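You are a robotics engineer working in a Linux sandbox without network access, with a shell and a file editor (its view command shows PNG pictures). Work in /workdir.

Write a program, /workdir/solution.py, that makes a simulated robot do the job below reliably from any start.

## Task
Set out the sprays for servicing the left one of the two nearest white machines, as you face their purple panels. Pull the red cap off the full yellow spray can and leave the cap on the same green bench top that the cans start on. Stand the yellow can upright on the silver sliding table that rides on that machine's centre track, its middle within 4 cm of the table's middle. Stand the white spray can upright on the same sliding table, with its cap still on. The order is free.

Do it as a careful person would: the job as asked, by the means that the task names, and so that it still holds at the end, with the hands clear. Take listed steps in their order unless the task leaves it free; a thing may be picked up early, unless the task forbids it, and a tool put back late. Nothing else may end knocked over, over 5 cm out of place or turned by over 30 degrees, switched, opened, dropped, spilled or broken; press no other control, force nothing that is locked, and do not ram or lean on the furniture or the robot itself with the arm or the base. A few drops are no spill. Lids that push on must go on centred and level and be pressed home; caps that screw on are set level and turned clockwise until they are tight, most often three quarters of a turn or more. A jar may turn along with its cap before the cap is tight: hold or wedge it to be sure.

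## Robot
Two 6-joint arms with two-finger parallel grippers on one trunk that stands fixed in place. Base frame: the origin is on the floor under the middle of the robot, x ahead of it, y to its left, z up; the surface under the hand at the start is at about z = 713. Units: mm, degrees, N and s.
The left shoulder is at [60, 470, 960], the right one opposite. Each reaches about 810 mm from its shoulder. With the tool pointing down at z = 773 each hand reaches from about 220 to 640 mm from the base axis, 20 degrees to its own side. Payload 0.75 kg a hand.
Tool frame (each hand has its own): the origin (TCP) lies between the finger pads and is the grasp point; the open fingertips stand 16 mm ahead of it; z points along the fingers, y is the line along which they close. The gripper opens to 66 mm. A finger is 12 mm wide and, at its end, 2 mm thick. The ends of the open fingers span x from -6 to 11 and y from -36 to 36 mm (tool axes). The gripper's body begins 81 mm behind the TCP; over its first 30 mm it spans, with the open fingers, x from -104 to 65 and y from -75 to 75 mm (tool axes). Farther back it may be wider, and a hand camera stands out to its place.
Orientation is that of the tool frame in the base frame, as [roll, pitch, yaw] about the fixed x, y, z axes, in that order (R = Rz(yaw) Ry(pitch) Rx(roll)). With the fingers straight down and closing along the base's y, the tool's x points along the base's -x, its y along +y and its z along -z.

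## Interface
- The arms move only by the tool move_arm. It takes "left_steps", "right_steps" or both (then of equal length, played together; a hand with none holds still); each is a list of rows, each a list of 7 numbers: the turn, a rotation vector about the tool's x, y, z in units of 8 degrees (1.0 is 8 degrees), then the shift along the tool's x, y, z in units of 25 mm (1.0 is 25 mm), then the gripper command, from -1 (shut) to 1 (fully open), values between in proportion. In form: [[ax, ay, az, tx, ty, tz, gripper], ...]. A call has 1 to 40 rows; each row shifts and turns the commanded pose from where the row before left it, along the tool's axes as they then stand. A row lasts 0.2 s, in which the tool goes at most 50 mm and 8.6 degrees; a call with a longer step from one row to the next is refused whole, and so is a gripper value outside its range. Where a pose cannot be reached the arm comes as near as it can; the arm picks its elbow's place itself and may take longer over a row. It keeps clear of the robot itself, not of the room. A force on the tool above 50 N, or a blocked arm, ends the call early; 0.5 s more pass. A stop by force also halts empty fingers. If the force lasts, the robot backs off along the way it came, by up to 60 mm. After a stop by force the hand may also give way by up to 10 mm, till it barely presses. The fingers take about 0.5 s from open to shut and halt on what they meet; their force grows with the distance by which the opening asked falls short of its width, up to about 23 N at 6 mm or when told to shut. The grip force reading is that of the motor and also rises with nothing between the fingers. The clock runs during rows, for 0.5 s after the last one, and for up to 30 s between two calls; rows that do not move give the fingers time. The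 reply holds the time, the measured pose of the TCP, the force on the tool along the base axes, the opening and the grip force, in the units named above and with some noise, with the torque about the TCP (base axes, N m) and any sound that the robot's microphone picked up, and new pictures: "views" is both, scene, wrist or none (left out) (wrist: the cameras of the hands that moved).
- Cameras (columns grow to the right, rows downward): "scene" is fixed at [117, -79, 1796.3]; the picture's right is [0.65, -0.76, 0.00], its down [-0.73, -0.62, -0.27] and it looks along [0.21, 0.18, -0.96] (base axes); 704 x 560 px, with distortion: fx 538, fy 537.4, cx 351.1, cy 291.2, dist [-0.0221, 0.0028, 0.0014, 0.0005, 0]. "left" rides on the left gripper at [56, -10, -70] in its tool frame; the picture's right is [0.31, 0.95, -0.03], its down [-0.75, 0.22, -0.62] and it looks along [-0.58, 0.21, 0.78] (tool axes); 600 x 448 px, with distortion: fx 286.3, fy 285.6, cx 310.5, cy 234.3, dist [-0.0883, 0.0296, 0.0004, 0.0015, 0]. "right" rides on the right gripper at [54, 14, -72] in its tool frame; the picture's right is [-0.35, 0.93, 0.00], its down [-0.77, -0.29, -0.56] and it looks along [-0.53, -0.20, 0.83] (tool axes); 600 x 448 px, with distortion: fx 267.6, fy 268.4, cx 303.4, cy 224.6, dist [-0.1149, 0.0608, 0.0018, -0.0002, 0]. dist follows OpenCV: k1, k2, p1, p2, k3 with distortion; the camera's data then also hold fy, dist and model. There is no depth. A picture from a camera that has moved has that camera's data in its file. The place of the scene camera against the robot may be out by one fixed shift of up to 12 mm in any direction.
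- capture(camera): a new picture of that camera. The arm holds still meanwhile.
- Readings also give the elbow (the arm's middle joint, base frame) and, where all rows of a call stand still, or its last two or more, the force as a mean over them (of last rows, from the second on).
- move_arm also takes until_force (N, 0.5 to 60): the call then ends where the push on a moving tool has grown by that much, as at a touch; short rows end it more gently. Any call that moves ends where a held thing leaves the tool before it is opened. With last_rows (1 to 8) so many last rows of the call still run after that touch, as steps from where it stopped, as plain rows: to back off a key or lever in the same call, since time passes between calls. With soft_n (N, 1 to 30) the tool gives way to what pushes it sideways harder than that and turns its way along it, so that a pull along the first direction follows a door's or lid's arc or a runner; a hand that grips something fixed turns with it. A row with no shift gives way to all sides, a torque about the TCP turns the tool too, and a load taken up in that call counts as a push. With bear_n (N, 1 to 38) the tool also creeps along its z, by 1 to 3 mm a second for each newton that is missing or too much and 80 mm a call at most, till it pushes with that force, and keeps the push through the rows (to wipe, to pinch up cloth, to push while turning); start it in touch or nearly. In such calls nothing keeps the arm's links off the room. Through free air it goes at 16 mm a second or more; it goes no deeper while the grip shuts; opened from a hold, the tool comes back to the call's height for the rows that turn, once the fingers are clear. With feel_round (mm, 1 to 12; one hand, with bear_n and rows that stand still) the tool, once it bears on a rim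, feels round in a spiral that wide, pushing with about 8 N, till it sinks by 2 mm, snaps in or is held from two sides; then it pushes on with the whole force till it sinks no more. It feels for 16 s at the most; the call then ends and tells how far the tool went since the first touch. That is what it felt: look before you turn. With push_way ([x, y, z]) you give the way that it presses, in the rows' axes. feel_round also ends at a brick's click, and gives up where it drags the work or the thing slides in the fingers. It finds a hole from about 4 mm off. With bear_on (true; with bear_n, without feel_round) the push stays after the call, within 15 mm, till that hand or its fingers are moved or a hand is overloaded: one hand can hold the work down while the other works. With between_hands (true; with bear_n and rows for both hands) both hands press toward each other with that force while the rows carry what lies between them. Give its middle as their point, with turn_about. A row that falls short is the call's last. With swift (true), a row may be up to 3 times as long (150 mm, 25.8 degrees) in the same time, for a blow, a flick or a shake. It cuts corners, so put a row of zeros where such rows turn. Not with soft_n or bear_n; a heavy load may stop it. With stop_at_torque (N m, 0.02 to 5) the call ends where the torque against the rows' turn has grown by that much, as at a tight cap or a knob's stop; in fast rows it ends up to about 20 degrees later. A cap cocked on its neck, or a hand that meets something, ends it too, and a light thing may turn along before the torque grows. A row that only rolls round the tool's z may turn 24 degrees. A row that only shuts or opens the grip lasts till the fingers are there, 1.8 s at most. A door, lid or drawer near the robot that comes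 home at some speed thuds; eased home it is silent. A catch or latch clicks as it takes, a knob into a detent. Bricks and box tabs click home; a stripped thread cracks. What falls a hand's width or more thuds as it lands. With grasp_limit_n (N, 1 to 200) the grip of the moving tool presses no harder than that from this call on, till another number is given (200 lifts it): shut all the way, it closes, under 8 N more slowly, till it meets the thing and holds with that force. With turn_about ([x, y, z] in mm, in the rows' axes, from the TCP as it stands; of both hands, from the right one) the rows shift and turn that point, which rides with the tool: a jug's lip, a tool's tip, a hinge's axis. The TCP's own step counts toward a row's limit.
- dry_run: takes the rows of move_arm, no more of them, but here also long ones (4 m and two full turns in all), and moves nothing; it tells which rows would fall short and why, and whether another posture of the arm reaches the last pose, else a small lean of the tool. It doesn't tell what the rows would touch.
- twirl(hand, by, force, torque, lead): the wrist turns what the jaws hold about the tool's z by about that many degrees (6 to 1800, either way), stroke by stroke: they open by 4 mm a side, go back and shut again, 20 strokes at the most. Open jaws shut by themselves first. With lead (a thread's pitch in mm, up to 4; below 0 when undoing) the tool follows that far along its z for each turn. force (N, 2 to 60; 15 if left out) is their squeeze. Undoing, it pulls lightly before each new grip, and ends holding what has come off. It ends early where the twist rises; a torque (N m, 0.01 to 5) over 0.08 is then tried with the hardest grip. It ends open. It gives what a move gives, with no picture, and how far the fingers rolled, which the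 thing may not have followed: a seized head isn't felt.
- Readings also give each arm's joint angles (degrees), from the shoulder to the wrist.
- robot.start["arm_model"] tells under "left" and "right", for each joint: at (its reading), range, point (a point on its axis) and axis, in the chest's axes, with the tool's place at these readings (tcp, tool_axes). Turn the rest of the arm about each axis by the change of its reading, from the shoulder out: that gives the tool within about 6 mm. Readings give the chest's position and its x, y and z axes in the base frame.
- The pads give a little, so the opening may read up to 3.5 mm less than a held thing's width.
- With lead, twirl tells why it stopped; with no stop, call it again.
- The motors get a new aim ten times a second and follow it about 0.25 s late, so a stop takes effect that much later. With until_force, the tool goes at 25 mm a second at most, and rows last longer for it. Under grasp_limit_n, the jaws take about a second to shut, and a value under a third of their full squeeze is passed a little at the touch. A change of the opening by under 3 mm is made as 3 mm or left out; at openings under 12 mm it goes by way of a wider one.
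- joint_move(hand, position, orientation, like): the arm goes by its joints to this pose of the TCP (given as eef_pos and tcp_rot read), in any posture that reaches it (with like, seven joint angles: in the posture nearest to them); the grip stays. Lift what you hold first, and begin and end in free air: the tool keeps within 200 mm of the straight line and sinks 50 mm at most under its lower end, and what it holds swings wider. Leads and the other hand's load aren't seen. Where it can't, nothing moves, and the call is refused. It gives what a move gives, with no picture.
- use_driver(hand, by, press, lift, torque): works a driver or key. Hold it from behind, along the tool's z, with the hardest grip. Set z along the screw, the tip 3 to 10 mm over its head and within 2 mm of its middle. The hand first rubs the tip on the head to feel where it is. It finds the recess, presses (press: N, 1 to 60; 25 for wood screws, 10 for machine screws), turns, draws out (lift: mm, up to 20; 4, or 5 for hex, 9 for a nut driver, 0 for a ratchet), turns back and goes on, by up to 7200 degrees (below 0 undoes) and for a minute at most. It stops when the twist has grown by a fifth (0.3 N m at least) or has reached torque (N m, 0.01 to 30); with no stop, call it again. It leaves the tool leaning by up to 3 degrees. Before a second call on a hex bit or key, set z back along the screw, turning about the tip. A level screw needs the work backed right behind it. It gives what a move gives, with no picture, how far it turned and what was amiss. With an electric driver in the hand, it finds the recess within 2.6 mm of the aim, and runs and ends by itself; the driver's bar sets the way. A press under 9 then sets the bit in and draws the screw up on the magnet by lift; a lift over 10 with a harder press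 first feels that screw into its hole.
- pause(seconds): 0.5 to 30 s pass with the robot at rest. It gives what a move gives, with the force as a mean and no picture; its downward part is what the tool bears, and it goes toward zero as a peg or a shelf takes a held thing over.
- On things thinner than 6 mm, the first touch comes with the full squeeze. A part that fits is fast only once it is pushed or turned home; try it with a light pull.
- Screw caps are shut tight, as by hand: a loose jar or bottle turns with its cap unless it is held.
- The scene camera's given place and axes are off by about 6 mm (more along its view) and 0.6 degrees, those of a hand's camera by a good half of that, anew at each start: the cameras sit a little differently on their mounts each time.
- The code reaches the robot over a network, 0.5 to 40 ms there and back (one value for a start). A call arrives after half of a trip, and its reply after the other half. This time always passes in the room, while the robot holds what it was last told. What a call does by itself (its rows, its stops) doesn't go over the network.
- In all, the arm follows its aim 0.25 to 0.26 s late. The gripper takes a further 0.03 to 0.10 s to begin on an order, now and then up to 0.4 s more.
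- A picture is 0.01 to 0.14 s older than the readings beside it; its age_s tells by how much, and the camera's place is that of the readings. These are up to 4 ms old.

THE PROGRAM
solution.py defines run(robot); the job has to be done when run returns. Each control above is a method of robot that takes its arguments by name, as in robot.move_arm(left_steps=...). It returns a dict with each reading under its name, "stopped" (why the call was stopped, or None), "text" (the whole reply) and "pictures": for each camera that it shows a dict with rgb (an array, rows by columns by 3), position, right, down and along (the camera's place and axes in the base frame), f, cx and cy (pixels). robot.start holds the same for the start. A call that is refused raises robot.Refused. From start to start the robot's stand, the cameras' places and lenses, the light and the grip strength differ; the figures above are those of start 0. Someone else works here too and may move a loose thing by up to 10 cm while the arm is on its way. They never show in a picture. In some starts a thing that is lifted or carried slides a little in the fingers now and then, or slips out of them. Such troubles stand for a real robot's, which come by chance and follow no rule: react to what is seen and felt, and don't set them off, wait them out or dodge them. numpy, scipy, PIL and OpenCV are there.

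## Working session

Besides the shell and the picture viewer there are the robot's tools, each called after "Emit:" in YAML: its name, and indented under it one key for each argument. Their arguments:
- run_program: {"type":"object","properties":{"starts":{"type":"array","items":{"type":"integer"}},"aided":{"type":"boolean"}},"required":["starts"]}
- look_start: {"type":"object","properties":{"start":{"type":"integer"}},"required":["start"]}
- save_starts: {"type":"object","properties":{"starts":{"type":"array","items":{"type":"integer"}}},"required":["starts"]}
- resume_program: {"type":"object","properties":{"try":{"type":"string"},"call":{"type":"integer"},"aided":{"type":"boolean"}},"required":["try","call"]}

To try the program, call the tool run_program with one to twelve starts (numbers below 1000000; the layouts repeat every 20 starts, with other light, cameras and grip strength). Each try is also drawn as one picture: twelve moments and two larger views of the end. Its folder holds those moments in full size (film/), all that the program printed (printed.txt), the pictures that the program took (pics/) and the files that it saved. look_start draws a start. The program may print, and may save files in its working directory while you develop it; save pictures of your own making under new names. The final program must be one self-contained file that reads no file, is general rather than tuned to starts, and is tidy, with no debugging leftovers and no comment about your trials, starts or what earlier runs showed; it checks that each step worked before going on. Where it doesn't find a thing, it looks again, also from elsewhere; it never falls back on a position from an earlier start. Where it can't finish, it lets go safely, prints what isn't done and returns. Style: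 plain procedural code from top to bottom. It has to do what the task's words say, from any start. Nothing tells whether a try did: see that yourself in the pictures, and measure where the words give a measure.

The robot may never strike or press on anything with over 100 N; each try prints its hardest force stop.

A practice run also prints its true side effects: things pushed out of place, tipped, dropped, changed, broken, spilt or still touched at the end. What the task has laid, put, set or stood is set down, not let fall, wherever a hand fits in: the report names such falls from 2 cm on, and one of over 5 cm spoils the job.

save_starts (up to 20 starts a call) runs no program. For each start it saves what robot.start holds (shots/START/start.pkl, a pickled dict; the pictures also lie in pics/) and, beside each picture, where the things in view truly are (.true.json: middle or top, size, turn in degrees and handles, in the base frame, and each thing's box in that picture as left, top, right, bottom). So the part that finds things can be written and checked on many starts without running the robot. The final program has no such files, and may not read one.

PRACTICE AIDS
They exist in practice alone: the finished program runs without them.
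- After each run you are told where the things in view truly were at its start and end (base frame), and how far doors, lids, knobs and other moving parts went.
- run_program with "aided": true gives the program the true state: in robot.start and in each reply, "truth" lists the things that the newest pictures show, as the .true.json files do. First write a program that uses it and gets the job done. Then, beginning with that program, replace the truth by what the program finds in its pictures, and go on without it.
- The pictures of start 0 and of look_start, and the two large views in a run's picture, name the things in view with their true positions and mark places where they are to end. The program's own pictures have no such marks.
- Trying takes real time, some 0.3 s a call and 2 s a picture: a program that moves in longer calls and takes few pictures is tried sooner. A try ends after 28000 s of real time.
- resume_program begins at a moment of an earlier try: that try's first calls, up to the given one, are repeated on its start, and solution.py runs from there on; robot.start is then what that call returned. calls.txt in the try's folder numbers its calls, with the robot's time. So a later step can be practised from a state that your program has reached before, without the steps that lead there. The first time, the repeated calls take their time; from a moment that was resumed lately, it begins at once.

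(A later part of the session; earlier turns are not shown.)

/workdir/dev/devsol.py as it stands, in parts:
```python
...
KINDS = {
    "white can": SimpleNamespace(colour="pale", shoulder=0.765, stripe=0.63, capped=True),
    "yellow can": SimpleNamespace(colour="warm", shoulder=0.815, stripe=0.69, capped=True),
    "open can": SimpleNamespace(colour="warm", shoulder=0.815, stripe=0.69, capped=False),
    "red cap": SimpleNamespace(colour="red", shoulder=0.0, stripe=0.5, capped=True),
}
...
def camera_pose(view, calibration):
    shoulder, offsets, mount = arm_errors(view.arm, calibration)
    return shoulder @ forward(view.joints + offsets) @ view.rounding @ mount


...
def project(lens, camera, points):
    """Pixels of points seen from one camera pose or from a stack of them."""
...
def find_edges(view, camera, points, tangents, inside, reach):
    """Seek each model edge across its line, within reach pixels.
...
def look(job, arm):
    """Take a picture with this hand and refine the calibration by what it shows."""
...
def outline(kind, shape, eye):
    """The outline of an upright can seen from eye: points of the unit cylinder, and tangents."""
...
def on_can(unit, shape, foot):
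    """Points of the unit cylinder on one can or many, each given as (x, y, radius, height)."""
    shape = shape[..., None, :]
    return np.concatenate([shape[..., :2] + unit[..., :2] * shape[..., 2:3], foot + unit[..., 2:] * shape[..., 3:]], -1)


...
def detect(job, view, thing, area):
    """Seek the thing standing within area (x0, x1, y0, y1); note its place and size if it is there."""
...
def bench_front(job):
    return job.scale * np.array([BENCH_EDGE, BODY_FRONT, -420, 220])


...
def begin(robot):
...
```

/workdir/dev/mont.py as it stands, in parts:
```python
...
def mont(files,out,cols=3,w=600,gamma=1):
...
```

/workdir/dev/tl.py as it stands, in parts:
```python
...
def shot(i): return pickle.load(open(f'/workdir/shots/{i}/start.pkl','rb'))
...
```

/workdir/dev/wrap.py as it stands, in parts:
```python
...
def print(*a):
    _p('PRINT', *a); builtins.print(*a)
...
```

```bash
cd /workdir && cat dev/p2.py; cat dev/wrap.py; cat dev/mk.sh; cat dev/tl.py; cat dev/t11.py; cat dev/mont.py
```

```text
# ---------------------------------------------------------------- room to move

def arm_points(arm, q):
    """Points on the hand and under the forearm."""
    shoulder, offsets, _ = arm.errors
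    forearm = carry_points(shoulder @ elbow_frame(q + offsets), np.outer((0, 80, 160, 220, 270), (0, 0, 1)))
    return np.vstack([carry_points(tool_at(arm, q), HAND_POINTS), forearm - (0, 0, 35)])


def room_clearance(job, points):
    """About how far the points keep from the bench, the machine and the robot's stand."""
    unit = points / job.scale
    x, y, z = unit.T
    body = np.max([BODY_FRONT - x, abs(y) - BODY_HALF, z - BODY_TOP, (unit - PANEL_FOOT) @ PANEL_OUT - 8], 0)
    table = np.max([abs(x - job.table[0] / job.scale) - TABLE_HALF[0], abs(y) - TABLE_HALF[1], z - TABLE_TOP], 0)
    button = np.linalg.norm(unit - STOP_BUTTON, axis=1) - 40
    own = carry_points(frame(job.calibration[2:5], (0, 0, job.calibration[5])), points)
    stand = np.maximum(own[:, 0] - STAND_FRONT, own[:, 2] - STAND_TOP)
    return min(job.scale * np.min([z, body, table, button, GANTRY_FRONT - x]), stand.min())


def thing_clearance(thing, points):
    aside = np.linalg.norm(points[:, :2] - thing.shape[:2], axis=1) - thing.shape[2]
    return np.maximum(aside, points[:, 2] - thing.foot - thing.shape[3]).min()


def joint_slack(q):
    return min((q - JOINT_LOW).min(), (JOINT_HIGH - q).min())


def clearance(job, arm, q, things):
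    points = arm_points(arm, q)
    return min([room_clearance(job, points)] + [thing_clearance(thing, points) for thing in things])


def slack(job, arm, poses, things):
    """The least margin along these poses: to the joints' ends in degrees, to the room in units of 2 mm."""
    least, before = np.inf, None
    for pose in poses:
        q = joints_for(arm, pose)
        least = min(least, joint_slack(q))
        if least < 0 or (before is not None and abs(q - before).max() > 120):
            return min(least, -1)
        least, before = min(least, clearance(job, arm, q, things) / 2), q
    return least


def standing(job, but=None):
    return [thing for thing in (job.white, job.yellow, job.cap)
            if thing.found and thing is not but and thing is not job.left.load and thing is not job.right.load]


# ---------------------------------------------------------------- moving

def send(job, arm, rows):
    """Play rows (shift, turn) and keep track of the pose that the arm has been told."""
    for first in range(0, len(rows), 40):
        part = rows[first:first + 40]
        steps = [[*(row[3:] / 8).tolist(), *(row[:3] / 25).tolist(), arm.grip] for row in part]
        job.reading = job.robot.move_arm(**{arm.name + "_steps": steps})
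        for row in part:
            arm.aim = arm.aim @ frame(row[:3], row[3:])
        if job.reading["stopped"]:
            arm.aim = read_pose(arm, job.reading)
            raise Trouble(f"the {arm.name} arm was stopped: {job.reading['stopped']}")


def play(job, arm, postures, pace=30):
    """Go through these joint angles at no more than pace mm a row."""
    rows, aim = [], arm.aim
    for q in postures:
        goal = forward(q)
        step = step_between(aim, goal)
        count = int(max(np.linalg.norm(step[:3]) / pace, np.linalg.norm(step[3:]) / 8)) + 1
        for left in range(count, 0, -1):
            rows.append(step_between(aim, goal) / left)
            aim = aim @ frame(rows[-1][:3], rows[-1][3:])
    send(job, arm, rows)


def set_grip(job, arm, grip):
    """Open (1) or shut (-1) the fingers. Gives the gap."""
    arm.grip = grip
    send(job, arm, [np.zeros(6)] * 4)
    return job.reading[arm.name + "_finger_gap"]


def joint_line(start, end):
    span = np.linalg.norm(forward(start)[:3, 3] - forward(end)[:3, 3])
    return list(np.linspace(start, end, 2 + int(max(abs(end - start).max() / 6, span / 22)))[1:])


def travel(job, arm, goal, back_off=True):
    """Go to these joint angles through free air, by way of raised postures where that is needed."""
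    start, things = read_joints(arm, job.reading), standing(job)
    other = job.right if arm is job.left else job.left
    other_points = arm_points(other, read_joints(other, job.reading))

    def room(q):
        apart = np.linalg.norm(arm_points(arm, q)[:, None] - other_points, axis=2).min()
        return min(clearance(job, arm, q, things), apart - 20)

    needed = min(30, room(start) - 3, room(goal) - 3)
    for lift in ((0, 0), (0, 8), (8, 0), (8, 8), (8, 20), (20, 8), (20, 20), (35, 35)):
        corners = [start, start - (0, lift[0], 0, 0, 0, 0), goal - (0, lift[1], 0, 0, 0, 0), goal]
        path = [q for a, b in zip(corners, corners[1:]) for q in joint_line(a, b)]
        if min(room(q) for q in path) >= needed:
            play(job, arm, path)
            return
    raise Trouble(f"the {arm.name} arm has no free way")


def nudge(job, arm, goal, learn=0.3):
    """One short move that allows for the joints' friction and sag. Gives what is still missing (x, y, z)."""
    wanted = joints_for(arm, goal)
    way = np.clip((wanted - read_joints(arm, job.reading)) / 0.25, -1, 1)
    play(job, arm, [wanted + arm.sag + arm.friction * way], pace=12)
    miss = learn * np.clip(wanted - read_joints(arm, job.reading), -0.6, 0.6)
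    arm.sag = np.clip(arm.sag + miss, -3, 3)
    arm.friction = np.clip(arm.friction + miss * way, 0.3 * JOINT_FRICTION, 2 * JOINT_FRICTION)
    return goal[:3, 3] - tool_now(job, arm)[:3, 3]


def settle(job, arm, goal, across=1.5, tries=6):
    """Nudge until the tool is within across mm of the goal along its closing line, and near it otherwise."""
    for _ in range(tries):
        miss = nudge(job, arm, goal)
        if abs(miss @ goal[:3, 1]) < across and np.linalg.norm(miss) < 2 + across:
            break


def lower(job, arm, goal, height, step):
    """Come down on the goal from height above it. Gives the height left where the hand is held up, else None."""
    for left in np.linspace(height, 0, 1 + int(np.ceil(height / step)))[1:]:
        behind = -nudge(job, arm, raised(goal, left))[2]
        if behind > 6:
            return left + behind
    return None


# ---------------------------------------------------------------- looking round

def pick_viewpoint(job, arm, targets, used, distance):
    """Joint angles, high over the bench and unlike those used, from which the camera sees the targets."""
    free, middle, side = unhidden(arm, 66), targets.mean(0), np.sign(arm.shoulder[1])
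    other = job.right if arm is job.left else job.left
    other_points = arm_points(other, read_joints(other, job.reading))
    now, best, best_score = read_joints(arm, job.reading), None, -np.inf
    for q in job.random.uniform([15, -45, 45, -30, 20, -165], [85, 40, 160, 140, 115, 60], (1500, 6)):
        q = q * (-side, 1, 1, -side, 1, -side)
        camera = tool_at(arm, q) @ arm.errors[2]
        sight = camera[:3, 3] - middle
        score = (5 * sample(free, project(arm.lens, camera, targets)).mean()
                 + min([np.linalg.norm((q - u) * (2, 2, 2, 1, 1, 0.5)) for u in used] + [120]) / 100
                 - abs(q - now).max() / 300 - abs(np.linalg.norm(sight) - distance) / 200
                 - 3 * max(0, 0.65 - sight[2] / np.linalg.norm(sight)))
        if score > best_score:
            points = arm_points(arm, q)
            if (points[:-5, 2].min() > 330 * job.scale and clearance(job, arm, q, standing(job)) > 60
                    and np.linalg.norm(points[:, None] - other_points, axis=2).min() > 100):
                best, best_score = q, score
    if best is None:
        raise Trouble(f"the {arm.name} hand has nowhere to look from")
    used.append(best)
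    return best


def find_machine(job):
    """Look down from high up, from one place after another, until the machine is recognised."""
    for arm in (job.right, job.left):
        start = read_joints(arm, job.reading)
        high = np.r_[start[0], PARKED[1:]]
        play(job, arm, joint_line(start, high) + (joint_line(high, PARKED) if arm is job.right else []))
    for q in ((-45, -8, 60, 0, 105, 120), (-35, 5, 50, 0, 100, 110), (-60, -5, 60, 0, 100, 135),
              (-45, -25, 80, 0, 85, 160), (-20, -8, 60, -20, 105, 110), (-70, 10, 45, 0, 100, 160)):
        play(job, job.left, joint_line(read_joints(job.left, job.reading), np.array(q, float)))
        if look(job, job.left).matched:
            return
    raise Trouble("the machine was not found")


def calibrate_arm(job, arm, wanted):
    used, matched = [read_joints(arm, job.reading)], 0
    for _ in range(wanted + 5):
        travel(job, arm, pick_viewpoint(job, arm, machine_points(job, job.calibration), used, 380))
        matched += look(job, arm).matched
        if matched >= wanted and any(seen[0] is arm for seen in job.finger_sightings):
            return
    if matched < 3:
        raise Trouble(f"the {arm.name} camera does not recognise the machine")


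def around(thing, reach):
    return thing.shape[0] - reach, thing.shape[0] + reach, thing.shape[1] - reach, thing.shape[1] + reach


def seek(job, arm, thing, area, tries=5):
    """Look for the thing from one place after another. Tells whether it was found."""
    used = []
    for _ in range(tries):
        targets = np.array([(x, y, thing.foot + z) for x in np.linspace(*area[:2], 4)
                            for y in np.linspace(*area[2:], 8) for z in (0, thing.shape[3])])
        travel(job, arm, pick_viewpoint(job, arm, targets, used, 380))
        view = look(job, arm)
        for other in (job.white, job.yellow):
            if other is not thing and not other.found and other.foot == thing.foot:
                detect(job, view, other, area)
        if detect(job, view, thing, area):
            return True
    return False


def bench_front(job):
    return job.scale * np.array([BENCH_EDGE, BODY_FRONT, -420, 220])


# ---------------------------------------------------------------- planning the grips

def grip_on(thing, part, azimuth, pitch):
    """A grip on the can's body or its cap: the height over the foot, and the depth between the fingers."""
    _, _, radius, height = thing.shape
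    shoulder = KINDS[thing.name].shoulder * height
    if part == "cap":
        level = height - 3
        tilt = np.radians(pitch)
        depth = min(38, (level - shoulder - 6 - 5 * np.cos(tilt)) / np.sin(tilt) - 16)
    else:
        level = shoulder - (24 if thing.name == "white can" else 46)
        depth = np.clip((2 * radius + 11 - GAP_AT_TCP) / GAP_SLOPE, 15, 27)
    return SimpleNamespace(level=level, depth=depth, azimuth=azimuth, pitch=pitch, part=part)


def grip_pose(grip, xy, foot, azimuth=None):
    return hand_pose(xy, foot + grip.level, grip.azimuth if azimuth is None else azimuth, grip.pitch, grip.depth)


def finger_drop(depth, pitch):
    """How far the fingers hang below the gripped point, over the can."""
    return max(19, (depth + 16) * np.sin(np.radians(pitch)) + 6)


def approach_poses(thing, grip):
    """The tool's poses for the look from above, for the close look, and just over the thing."""
    xy, top = thing.shape[:2], thing.foot + thing.shape[3]
    over = top + finger_drop(grip.depth, grip.pitch) + 8
    close = over + 5 if grip.pitch > 30 else top + 10
    return (hand_pose(xy - 100 * heading(grip.azimuth), top + 70, grip.azimuth, 68, 0),
            hand_pose(xy - 70 * heading(grip.azimuth), close, grip.azimuth, grip.pitch, 0),
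            hand_pose(xy, over, grip.azimuth, grip.pitch, grip.depth))


def grip_options(job, arm, thing, part, pitches, others):
    """For each pitch, the best grip and its slack."""
    options = []
    for pitch in pitches:
        grips = [grip_on(thing, part, -np.sign(arm.shoulder[1]) * turn, pitch) for turn in range(10, 125, 5)]
        slacks = [slack(job, arm, [*approach_poses(thing, grip)[1:], grip_pose(grip, thing.shape[:2], thing.foot)],
                        others) for grip in grips]
        best = np.argmax(np.minimum(slacks, 15) - [abs(abs(grip.azimuth) - 88) / 100 for grip in grips])
        options.append((slacks[best], grips[best]))
    return options


def carry_poses(job, thing, grip, drop):
    """From over the thing's place to over the drop, high enough to clear the table."""
    level = max(thing.foot, drop.foot) + 25
    count = 3 + int(np.linalg.norm(drop.xy - thing.shape[:2]) / 25)
    return [grip_pose(grip, xy, level, azimuth) for xy, azimuth in
            zip(np.linspace(thing.shape[:2], drop.xy, count), np.linspace(grip.azimuth, drop.azimuth, count))]


def exit_poses(thing, grip, drop, count):
    """Up along the released thing until the fingers are over its widest part."""
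    kind = KINDS[thing.name]
    top = thing.shape[3] * (1 if kind.capped else kind.shoulder) + finger_drop(grip.depth, drop.exit_pitch) + 6
    return [hand_pose(drop.xy, drop.foot + level, drop.azimuth, pitch, grip.depth) for level, pitch in
            zip(np.linspace(grip.level, top, count), np.linspace(grip.pitch, drop.exit_pitch, count))]


def best_drop(job, arm, thing, grip, xy, others):
    """The best way to stand the can at xy on the table with this grip, and its slack."""
    radial = np.degrees(np.arctan2(*(xy - arm.errors[0][:2, 3])[::-1]))
    options = []
    for azimuth in radial + np.arange(-30, 21, 5):
        for exit_pitch in {grip.pitch, min(grip.pitch, 5), 0}:
            drop = SimpleNamespace(xy=xy, foot=job.table[2], azimuth=azimuth, exit_pitch=exit_pitch)
            margin = min(slack(job, arm, exit_poses(thing, grip, drop, 3), others), 15)
            options.append((margin - (grip.pitch - exit_pitch) / 10, drop))
    best = (-np.inf, None)
    for margin, drop in sorted(options, key=lambda option: -option[0]):
        if margin <= best[0]:
            break
        margin = min(margin, slack(job, arm, carry_poses(job, thing, grip, drop), others))
        best = max(best, (margin, drop), key=lambda option: option[0])
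    return best


def yellow_spots(job):
    """The table's middle, and places a little nearer to the left shoulder, each with its cost."""
    nearer = job.left.errors[0][:2, 3] - job.table[:2]
    return [(job.table[:2] + off * nearer / np.linalg.norm(nearer), off / 8) for off in (0, 10, 20)]


def white_spots(job):
    """Places near the table's ends; each costs as much as a can there would hinder the yellow one."""
    room = TABLE_HALF * job.scale - job.white.shape[2] - 18
    grips = grip_options(job, job.left, job.yellow, "body", (8, 18), [])
    spots = []
    for share in ((-1, 1), (0, 1), (1, 1), (-1, -1), (-1, -0.8), (0, -1)):
        xy = job.table[:2] + room * share
        there = SimpleNamespace(shape=np.r_[xy, job.white.shape[2:]], foot=job.table[2])
        margin = max(min(margin, best_drop(job, job.left, job.yellow, grip, yellow_spots(job)[1][0], [there])[0])
                     for margin, grip in grips)
        spots.append((xy, -2 * margin))
    return spots


def plan_can(job, can, spots):
    """The grip and the drop that leave the most slack for taking the can to one of the spots."""
< truncated lines 322-329 >
...me} to the table")
    return max(options, key=lambda option: option[0])[1:]


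def plan_cap(job):
    """The grip on the red cap, and a place for it on the bench to the right of the can."""
    can, options = job.yellow, []
    shoulder = KINDS[can.name].shoulder * can.shape[3]
    for pick_margin, grip in grip_options(job, job.right, can, "cap", (38, 44, 50), standing(job, but=can)):
        for aside in (130, 170, 210):
            xy = np.array([job.scale * (BENCH_EDGE + BODY_FRONT) / 2, can.shape[1] - aside])
            for azimuth in range(60, 125, 5):
                poses = [grip_pose(grip, xy, level - shoulder, azimuth) for level in (shoulder + 45, shoulder / 2, 0)]
                margin = min(pick_margin, min(joint_slack(joints_for(job.right, pose)) for pose in poses),
                             room_clearance(job, carry_points(poses[-1], HAND_POINTS[HAND_POINTS[:, 2] < 0])) / 2)
                if margin > 0:
                    cost = abs(azimuth - grip.azimuth) / 50 + aside / 100 + grip.pitch / 5
                    drop = SimpleNamespace(xy=xy, foot=0.0, azimuth=azimuth, exit_pitch=grip.pitch)
                    options.append((min(margin, 8) - cost, grip, drop))
    if not options:
        raise Trouble("the right hand cannot take the red cap to the bench")
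    return max(options, key=lambda option: option[0])[1:]


# ---------------------------------------------------------------- handling

def reachable_look(arm, thing, grip):
    """Joint angles for the look from above, with the hand as steep as the arm allows."""
    pose = approach_poses(thing, grip)[0]
    for flatter in range(0, 45, 5):
        q = joints_for(arm, pose @ frame(turn=(0, -flatter, 0)))
        if joint_slack(q) > 2:
            return q
    raise Trouble(f"the {arm.name} hand cannot look down on the {thing.name}")


def line_up(job, arm, can, grip):
    """Measure the can from above and from close by. Tells whether it is still where the plan has it."""
    kind, planned = KINDS[can.name], can.shape
    lowest = kind.shoulder if grip.part == "cap" else 0
    travel(job, arm, reachable_look(arm, can, grip))
    above = look(job, arm)
    if grip.part == "body":
        if not detect(job, above, can, around(can, 125)):
            can.found = False
            return False
        can.measured = True
        if np.linalg.norm(can.shape - planned) > 12:
            return False
    travel(job, arm, joints_for(arm, approach_poses(can, grip)[1]))
    close = look(job, arm)
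    shape, support = fit_can(job, [above, close], kind, can.shape, can.foot, np.array([10, 10, 0.5, 1.5]), lowest)
    if support < 0.3:
        return False
    can.shape = shape
    return True


def close_on(job, arm, can, grip):
    """Lower the open fingers over the can and shut them. Tells whether they hold it."""
    _, close, over = approach_poses(can, grip)
    goal = grip_pose(grip, can.shape[:2], can.foot)
    height = over[2, 3] - goal[2, 3]
    spare = (GAP_AT_TCP + GAP_SLOPE * min(grip.depth, 27)) / 2 - can.shape[2]
    play(job, arm, [joints_for(arm, raised(close, over[2, 3] + 15 - close[2, 3])), joints_for(arm, raised(over, 15))], 15)
    for aside in (0, 0, 2.5, -2.5):
        shifted = goal @ frame((0, aside, 0))
        nudge(job, arm, raised(shifted, height + 7))
        settle(job, arm, raised(shifted, height), max(0.6, spare / 4), 10)
        if lower(job, arm, shifted, height, 6 if spare < 5 else 10) is None:
            settle(job, arm, shifted, max(1, spare / 4), 3)
            set_grip(job, arm, float(np.clip(1 - spare / 16, -1, 1)))
            arm.gap = set_grip(job, arm, -1)
            if arm.gap > 2 * can.shape[2] - 22:
                return True
            set_grip(job, arm, 1)
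        rise(job, arm, raised(shifted, height + 7))
    play(job, arm, [joints_for(arm, raised(over, 30))], 15)
    return False


def rise(job, arm, goal, step=10):
    height = goal[2, 3] - tool_now(job, arm)[2, 3]
    for left in np.linspace(height, 0, 2 + int(abs(height) / step))[1:]:
        nudge(job, arm, raised(goal, -left))


def holds(job, arm):
    return job.reading[arm.name + "_finger_gap"] > arm.gap - 12


def take_can(job, can, spots):
    """Grip the can's body with the left hand. Gives the grip and the drop planned for it."""
    arm = job.left
    for _ in range(6):
        if not can.found and not seek(job, arm, can, bench_front(job)):
            break
        grip, drop = plan_can(job, can, spots)
        if line_up(job, arm, can, grip):
            grip = grip_on(can, "body", grip.azimuth, grip.pitch)
            if close_on(job, arm, can, grip):
                arm.load = can
                return grip, drop
    raise Trouble(f"the {can.name} could not be " + ("gripped" if can.found else "found"))


def set_down(job, arm, grip, drop):
    """Lower the load until it stands, let go, and draw the hand up and back."""
    thing, goal = arm.load, grip_pose(grip, drop.xy, drop.foot, drop.azimuth)
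    settle(job, arm, raised(goal, 18), 2, 8)
    learned = arm.sag, arm.friction
    left = lower(job, arm, raised(goal, -22), 40, 4)
    if not holds(job, arm):
        raise Trouble(f"the {thing.name} slipped out of the fingers")
    if left is None:
        raise Trouble(f"nothing took the {thing.name}'s weight")
    arm.sag, arm.friction = np.zeros(6), learned[1]
    nudge(job, arm, raised(goal, left - 23), 0)
    set_grip(job, arm, float(np.clip(arm.gap / 33 - 0.9, -1, 1)))
    set_grip(job, arm, 1)
    arm.load, thing.shape, thing.foot = None, np.r_[drop.xy, thing.shape[2:]], drop.foot
    for pose in exit_poses(thing, grip, drop, 10)[1:]:
        nudge(job, arm, pose)
    settle(job, arm, pose, 1.5, 3)
    back = frame((*(-(grip.depth + thing.shape[2] + 45) * heading(drop.azimuth)), 25))
    play(job, arm, [joints_for(arm, back @ pose)], 12)


def move_to_table(job, grip, drop):
    arm, can = job.left, job.left.load
    start = grip_pose(grip, can.shape[:2], can.foot)
    over = carry_poses(job, can, grip, drop)
    lift = [raised(start, height) for height in np.linspace(0, over[0][2, 3] - start[2, 3], 12)[1:]]
    play(job, arm, [joints_for(arm, raised(pose, 12)) for pose in lift + over], 15)
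    if not holds(job, arm):
        raise Trouble(f"the {can.name} slipped out of the fingers")
    set_down(job, arm, grip, drop)


def pull_cap(job, hold):
    """Pull the red cap off with the right hand while the left holds the can down, and put it on the bench."""
    arm, can, cap = job.right, job.yellow, job.cap
    for _ in range(4):
        grip, drop = plan_cap(job)
        if not (line_up(job, arm, can, grip) and close_on(job, arm, can, grip)):
            continue
        shoulder = KINDS[can.name].shoulder * can.shape[3]
        start = grip_pose(grip, can.shape[:2], can.foot)
        nudge(job, job.left, raised(hold, -6), 0)
        clear = raised(start, can.shape[3] - shoulder + 15)
        play(job, arm, [joints_for(arm, clear)], 5)
        nudge(job, job.left, hold, 0)
        settle(job, arm, clear, 3, 3)
        if holds(job, arm):
            break
        set_grip(job, arm, 1)
    else:
        raise Trouble("the red cap did not come off")
    cap.shape = np.r_[can.shape[:2], CAP_TO_BODY * can.shape[2], can.shape[3] - shoulder]
    cap.foot, cap.found, cap.measured = can.shape[3] - 10, True, True
    can.name, arm.load = "open can", cap
    grip.level -= shoulder
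    over = carry_poses(job, cap, grip, drop)
    down = [grip_pose(grip, drop.xy, level, drop.azimuth) for level in np.linspace(cap.foot, 30, 10)]
    play(job, arm, [joints_for(arm, pose) for pose in over + down], 15)
    set_down(job, arm, grip, drop)


# ---------------------------------------------------------------- the job

def begin(robot):
    job = SimpleNamespace(robot=robot, reading=robot.start, machine=machine_model(), machine_sightings=[],
                          finger_sightings=[], random=np.random.default_rng(0))
    for name in HANDS:
        shoulder = np.add(robot.start["chest position"], robot.start["arm_model"][name]["point"][1])
        arm = SimpleNamespace(name=name, shoulder=shoulder, lens=robot.start["pictures"][name], grip=1, gap=0,
                              load=None, sag=np.zeros(6), friction=JOINT_FRICTION)
        arm.aim = read_pose(arm, robot.start)
        arm.mount = np.linalg.solve(arm.aim, picture_frame(arm, arm.lens))
        setattr(job, name, arm)
    job.prior = np.r_[1, 0, 600, 0, 750, np.zeros(len(SPREAD) - 5)]
    set_calibration(job, job.prior, np.diag(SPREAD ** 2))
    job.white, job.yellow, job.cap = (
        SimpleNamespace(name=name, shape=np.array([0, 0, 30.0, height]), foot=0.0, found=False, measured=False)
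        for name, height in (("white can", 190), ("yellow can", 240), ("red cap", 45)))
    return job


def run(robot):
    job = begin(robot)
    find_machine(job)
    calibrate_arm(job, job.left, 5)
    for can in (job.white, job.yellow):
        can.shape = can.shape * job.scale
    for can in (job.white, job.yellow):
        if not can.found and not seek(job, job.left, can, bench_front(job)):
            raise Trouble(f"the {can.name} was not found")
    move_to_table(job, *take_can(job, job.white, white_spots(job)))
    travel(job, job.left, PARKED)
    calibrate_arm(job, job.right, 5)
    travel(job, job.right, PARKED)
    grip, drop = take_can(job, job.yellow, yellow_spots(job))
    pull_cap(job, tool_now(job, job.left))
    travel(job, job.right, PARKED)
    move_to_table(job, grip, drop)
    travel(job, job.left, PARKED)


# ======== dev wrapper
import pickle, time, traceback, builtins, os
np.set_printoptions(precision=1, suppress=True, linewidth=220)
_LOG = []
_OUT = os.environ.get('DEVOUT', 'out.txt')
def _p(*a):
    with open(_OUT, 'a') as f: builtins.print(*a, file=f)
def print(*a):
    _p('PRINT', *a); builtins.print(*a)
class _Rec:
    def __init__(s, r): s.r = r; s.start = r.start; s.Refused = r.Refused; _LOG.append(('start', {}, r.start))
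    def __getattr__(s, n):
        def f(**k):
            o = getattr(s.r, n)(**k); _LOG.append((n, k, o))
            if o.get('stopped'): _p('STOP', len(_LOG) - 1, o['stopped'])
            for key in o:
                if 'sound' in key or 'heard' in key: _p('SOUND', len(_LOG) - 1, o[key])
            return o
        return f
def _short(o):
    if isinstance(o, SimpleNamespace):
        if hasattr(o, 'errors'): return o.name
        if hasattr(o, 'robot') or hasattr(o, 'colour'): return ''
        if hasattr(o, 'image'): return 'view'
        return '{' + ' '.join(f'{k}={_short(v)}' for k, v in vars(o).items()) + '}'
    if isinstance(o, np.ndarray): return str(o[:3, 3]) if o.shape == (4, 4) else (str(o) if o.size < 8 else '..')
    if isinstance(o, (tuple, list)): return '(' + ' '.join(_short(v) for v in o[:6]) + ')'
    return '%.2f' % o if isinstance(o, (float, np.floating)) else str(o)
def _trace(name, extra=None, args=True):
    if name not in globals(): return
    f = globals()[name]
    def g(*a, **k):
        t = time.process_time()
        try: o = f(*a, **k)
        except Trouble as e:
            _p(len(_LOG) - 1, name, 'TROUBLE', e); raise
        _p(len(_LOG) - 1, name, _short(a) if args else '', '->', _short(o), extra(o, *a) if extra else '', '[%.1fs]' % (time.process_time() - t)); return o
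    globals()[name] = g
def _st(o, job, arm, *a):
    r = job.reading; n = arm.name
    return f"q{read_joints(arm, r).round().astype(int)} F{r[n + '_wrist_force']} gap {r[n + '_finger_gap']}"
def _lk(o, job, arm):
    if not o.matched: return 'NOMATCH q%s' % o.joints.round()
    v, e = job.machine_sightings[-1]; m = edge_misses(arm.lens, camera_pose(v, job.calibration), machine_points(job, job.calibration), e)[e.found]
    c = job.calibration
    return f"n{e.found.sum()} rms {m.std():.2f} f{len(job.finger_sightings)} s {c[0]:.3f} {c[1:6]} {c[ARM_START[arm.name]:][:15]}"
_trace('look', _lk); _trace('nudge', _st, False); _trace('set_grip', _st); _trace('travel', _st)
for _n in ('fit_can', 'lower', 'plan_can', 'plan_cap', 'white_spots', 'line_up', 'close_on', 'take_can', 'set_down', 'pull_cap', 'seek', 'move_to_table'): _trace(_n, args=False)
_trace('detect', lambda o, job, v, t, *a: _short(t), False)
_run = run
def run(robot):
    try: _run(_Rec(robot))
    except Exception: _p(traceback.format_exc()); builtins.print(traceback.format_exc()[-300:])
    finally:
        if _OUT == 'out.txt': pickle.dump(_LOG, open('log.pkl', 'wb'))
#!/bin/bash
cd /workdir/dev; cat p1.py p2.py > main.py; cat main.py wrap.py > devsol.py
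if [ "$1" = final ]; then cp main.py ../solution.py; else cp devsol.py ../solution.py; fi
import json,pickle,numpy as np,cv2
from scipy.spatial.transform import Rotation as Ro
np.set_printoptions(precision=1,suppress=True,linewidth=200)
def shot(i): return pickle.load(open(f'/workdir/shots/{i}/start.pkl','rb'))
def true(i):
    T={}
    for j in (i%20,i%20+20):
      for c in ['scene','left','right']:
        for t in json.load(open(f'/workdir/shots/{j}/pics/000_{c}.true.json'))['things']:
            T[t['name']]=t
    t=T['first finished robot table'];Y=T['lubricant can'];W=T['flux cleaner can']
    e=T.get('first finished robot emergency stop')
    s=t['shut_open'][1]/290
    yaw=np.arctan2(t['axis'][1],t['axis'][0])
    return dict(o=np.array([*t['centre'][:2],Y['foot_top_z'][0]]),s=s,yaw=yaw,Y=Y,W=W,cap=T['can cap'],e=e,T=T)
def proj(p,X):
    d=np.asarray(X)-p['position']; z=d@p['along']; x=d@p['right']/z; y=d@p['down']/z
    k1,k2,p1,p2,k3=p['dist']; r=x*x+y*y; k=1+k1*r+k2*r*r+k3*r**3
    return np.stack([p['f']*(x*k+2*p1*x*y+p2*(r+2*x*x))+p['cx'],p['fy']*(y*k+p1*(r+2*y*y)+2*p2*x*y)+p['cy']],-1)
import os;os.environ['DEVOUT']='/dev/stdout'
from devsol import *
import tl
L=pickle.load(open('../runs/007_start0/log.pkl','rb'))
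class R:
    start=tl.shot(0)
    def capture(s,camera): return s.cur
r=R();job=begin(r)
for l in L[1:9]:
    r.cur=job.reading=l[3];v=look(job,job.left)
for l in L[9:12]:
    r.cur=job.reading=l[3];v=look(job,job.left)
    for c,h in ((job.white,190),(job.yellow,240)):
        c.shape=np.array([0,0,30,h])*job.scale;detect(job,v,c,bench_front(job))
print(plan_can(job,job.white,white_spots(job)) and '');plan_cap(job)
import sys,cv2,numpy as np,glob,os
def mont(files,out,cols=3,w=600,gamma=1):
    ims=[]
    for f in files:
        i=cv2.imread(f) if isinstance(f,str) else f
        h=int(w*448/600)
        s=min(w/i.shape[1],h/i.shape[0]); j=cv2.resize(i,None,fx=s,fy=s,interpolation=cv2.INTER_AREA if s<1 else cv2.INTER_CUBIC)
        c=np.zeros((h,w,3),np.uint8); j=j[:h,:w]; c[:j.shape[0],:j.shape[1]]=(255*(j/255.)**gamma)
        if isinstance(f,str): cv2.putText(c,os.path.basename(f)[:-4],(5,15),0,.5,(0,255,255),1)
        ims.append(c)
    while len(ims)%cols: ims.append(np.zeros_like(ims[0]))
    cv2.imwrite(out,np.vstack([np.hstack(ims[k:k+cols]) for k in range(0,len(ims),cols)]))
if __name__=='__main__':
    mont(sys.argv[3:],'/workdir/v/a.png',int(sys.argv[1]),int(sys.argv[2]),0.8)
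```

```bash
cd /workdir && sed -n 315,335p dev/p2.py; python3 - <<'E'
import pickle
L=pickle.load(open('runs/007_start0/log.pkl','rb'))
print(len(L)); 
l=L[5]; print(l[0],l[1] if len(str(l[1]))<300 else '..'); print({k:(v if k!='pictures' and k!='truth' else '..') for k,v in l[3].items()})
E
```

```text
                     for margin, grip in grips)
        spots.append((xy, -2 * margin))
    return spots


def plan_can(job, can, spots):
    """The grip and the drop that leave the most slack for taking the can to one of the spots."""
    others, options = standing(job, but=can), []
    for pick_margin, grip in grip_options(job, job.left, can, "body", (8, 13, 18, 23), others):
        for xy, cost in spots if pick_margin > 0 else ():
            margin, drop = best_drop(job, job.left, can, grip, xy, others)
            if margin > 0:
                options.append((min(pick_margin, margin) + margin / 10 - cost - abs(grip.pitch - 15) / 10, grip, drop))
    if not options:
        raise Trouble(f"the left hand cannot take the {can.name} to the table")
    return max(options, key=lambda option: option[0])[1:]


def plan_cap(job):
    """The grip on the red cap, and a place for it on the bench to the right of the can."""
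    can, options = job.yellow, []
35
cap left
{'stopped': None, 'text': "t: 27.7\nleft_eef_pos: [285.1, 369.5, 1123.9]\nleft_tcp_rot: [148.2, 6.2, 73.4]\nleft_wrist_force: [5.7, -4.7, 8.5]\nleft_moment: [0.27, 0.35, 0.04]\nleft_finger_gap: 66.1\nleft_grip_force: 0.0\nleft_joint angles: [22.2, -41.1, 0.0, 118.1, 2.4, 70.8, -82.8]\nleft_elbow: [-80.8, 528.2, 1224.9]\nright_eef_pos: [300.7, -454.8, 1192.4]\nright_tcp_rot: [179.1, 9.0, -175.5]\nright_wrist_force: [0.7, 1.1, -9.0]\nright_moment: [-0.04, -0.39, -0.09]\nright_finger_gap: 66.1\nright_grip_force: 0.1\nright_joint angles: [2.6, -22.6, 0.0, 86.9, 1.3, 106.8, -1.6]\nright_elbow: [0.2, -473.0, 1260.2]\nleft joints allow a turn about the tool's z of: [90.0, -250.0]\nchest position: [-0.1, -0.0, 960.0]\nchest axes: [[1.0, 0.0, 0.0], [0.0, 1.0, 0.0], [0.0, 0.0, 1.0]]", 't': 27.7, 'left_eef_pos': [285.1, 369.5, 1123.9], 'left_tcp_rot': [148.2, 6.2, 73.4], 'left_wrist_force': [5.7, -4.7, 8.5], 'left_moment': [0.27, 0.35, 0.04], 'left_finger_gap': 66.1, 'left_grip_force': 0.0, 'left_joint angles': [22.2, -41.1, 0.0, 118.1, 2.4, 70.8, -82.8], 'left_elbow': [-80.8, 528.2, 1224.9], 'right_eef_pos': [300.7, -454.8, 1192.4], 'right_tcp_rot': [179.1, 9.0, -175.5], 'right_wrist_force': [0.7, 1.1, -9.0], 'right_moment': [-0.04, -0.39, -0.09], 'right_finger_gap': 66.1, 'right_grip_force': 0.1, 'right_joint angles': [2.6, -22.6, 0.0, 86.9, 1.3, 106.8, -1.6], 'right_elbow': [0.2, -473.0, 1260.2], "left joints allow a turn about the tool's z of": [90.0, -250.0], 'chest position': [-0.1, -0.0, 960.0], 'chest axes': [[1.0, 0.0, 0.0], [0.0, 1.0, 0.0], [0.0, 0.0, 1.0]], 'truth': '..', 'pictures': '..'}
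```

```bash
cd /workdir/dev && cat > ov.py <<'E'
import numpy as np, cv2
def over(M, job, view, things, zoom=2, crop=None, edges=True):
    im=np.clip(view.image,0,255).astype(np.uint8)[...,::-1]
    im=cv2.resize(im,None,fx=zoom,fy=zoom,interpolation=cv2.INTER_CUBIC)
    cam=M.camera_pose(view,job.calibration); allp=[]
    def dot(p,c): 
        if abs(p).max()<5000: cv2.circle(im,tuple(np.round(((p+.5)*zoom-.5)*16).astype(int)),20,c,-1,cv2.LINE_AA,4)
    for name,shape,foot,col in things:
        k=M.KINDS[name]; u,t=M.outline(k,np.array(shape,float),cam[:3,3]); P=M.on_can(u,np.array(shape,float),foot)
        px=M.project(view.arm.lens,cam,P); allp.append(px)
        for p in px: dot(p,col)
        if edges and col==(255,0,0):
            e=M.find_edges(view,cam,P,t,k.colour,3)
            for p in e.pixels[e.found]: dot(p,(255,0,255))
    if crop:
        a=np.clip(np.vstack(allp),0,[600,448])*zoom; lo=np.maximum(a.min(0)-crop,0).astype(int); hi=(a.max(0)+crop).astype(int)
        im=im[lo[1]:hi[1],lo[0]:hi[0]]
    return im
E
cat > t12.py <<'E'
import os;os.environ['DEVOUT']='/dev/null'
import devsol as M, tl, ov, pickle, numpy as np, mont
L=pickle.load(open('../runs/007_start0/log.pkl','rb'))
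class R:
    start=tl.shot(0)
    def capture(s,camera): return s.cur
r=R();job=M.begin(r)
for l in L[1:9]:
    r.cur=job.reading=l[3];v=M.look(job,job.left)
ims=[]
for l in L[9:12]:
    r.cur=job.reading=l[3];v=M.look(job,job.left)
    th=[('white can',(-265,-24,29,175),0,(0,255,0)),('yellow can',(-283,-172,29,221),0,(0,255,0))]
    for c,h in ((job.white,190),(job.yellow,240)):
        c.shape=np.array([0,0,30,h])*job.scale
        if M.detect(job,v,c,M.bench_front(job)): th.append((c.name,c.shape,0,(255,0,0))); print(c.shape)
    ims.append(ov.over(M,job,v,th,4,40))
mont.mont(ims,'../v/a.png',2,900)
E
python3 t12.py
```

```text
[-286.3 -174.1   33.   214.5]
[-263.4  -29.3   30.6  171.9]
[-281.2 -190.6   31.2  214.3]
[-266.7  -26.4   30.4  170.7]
[-291.9 -196.7   32.1  201.9]
```

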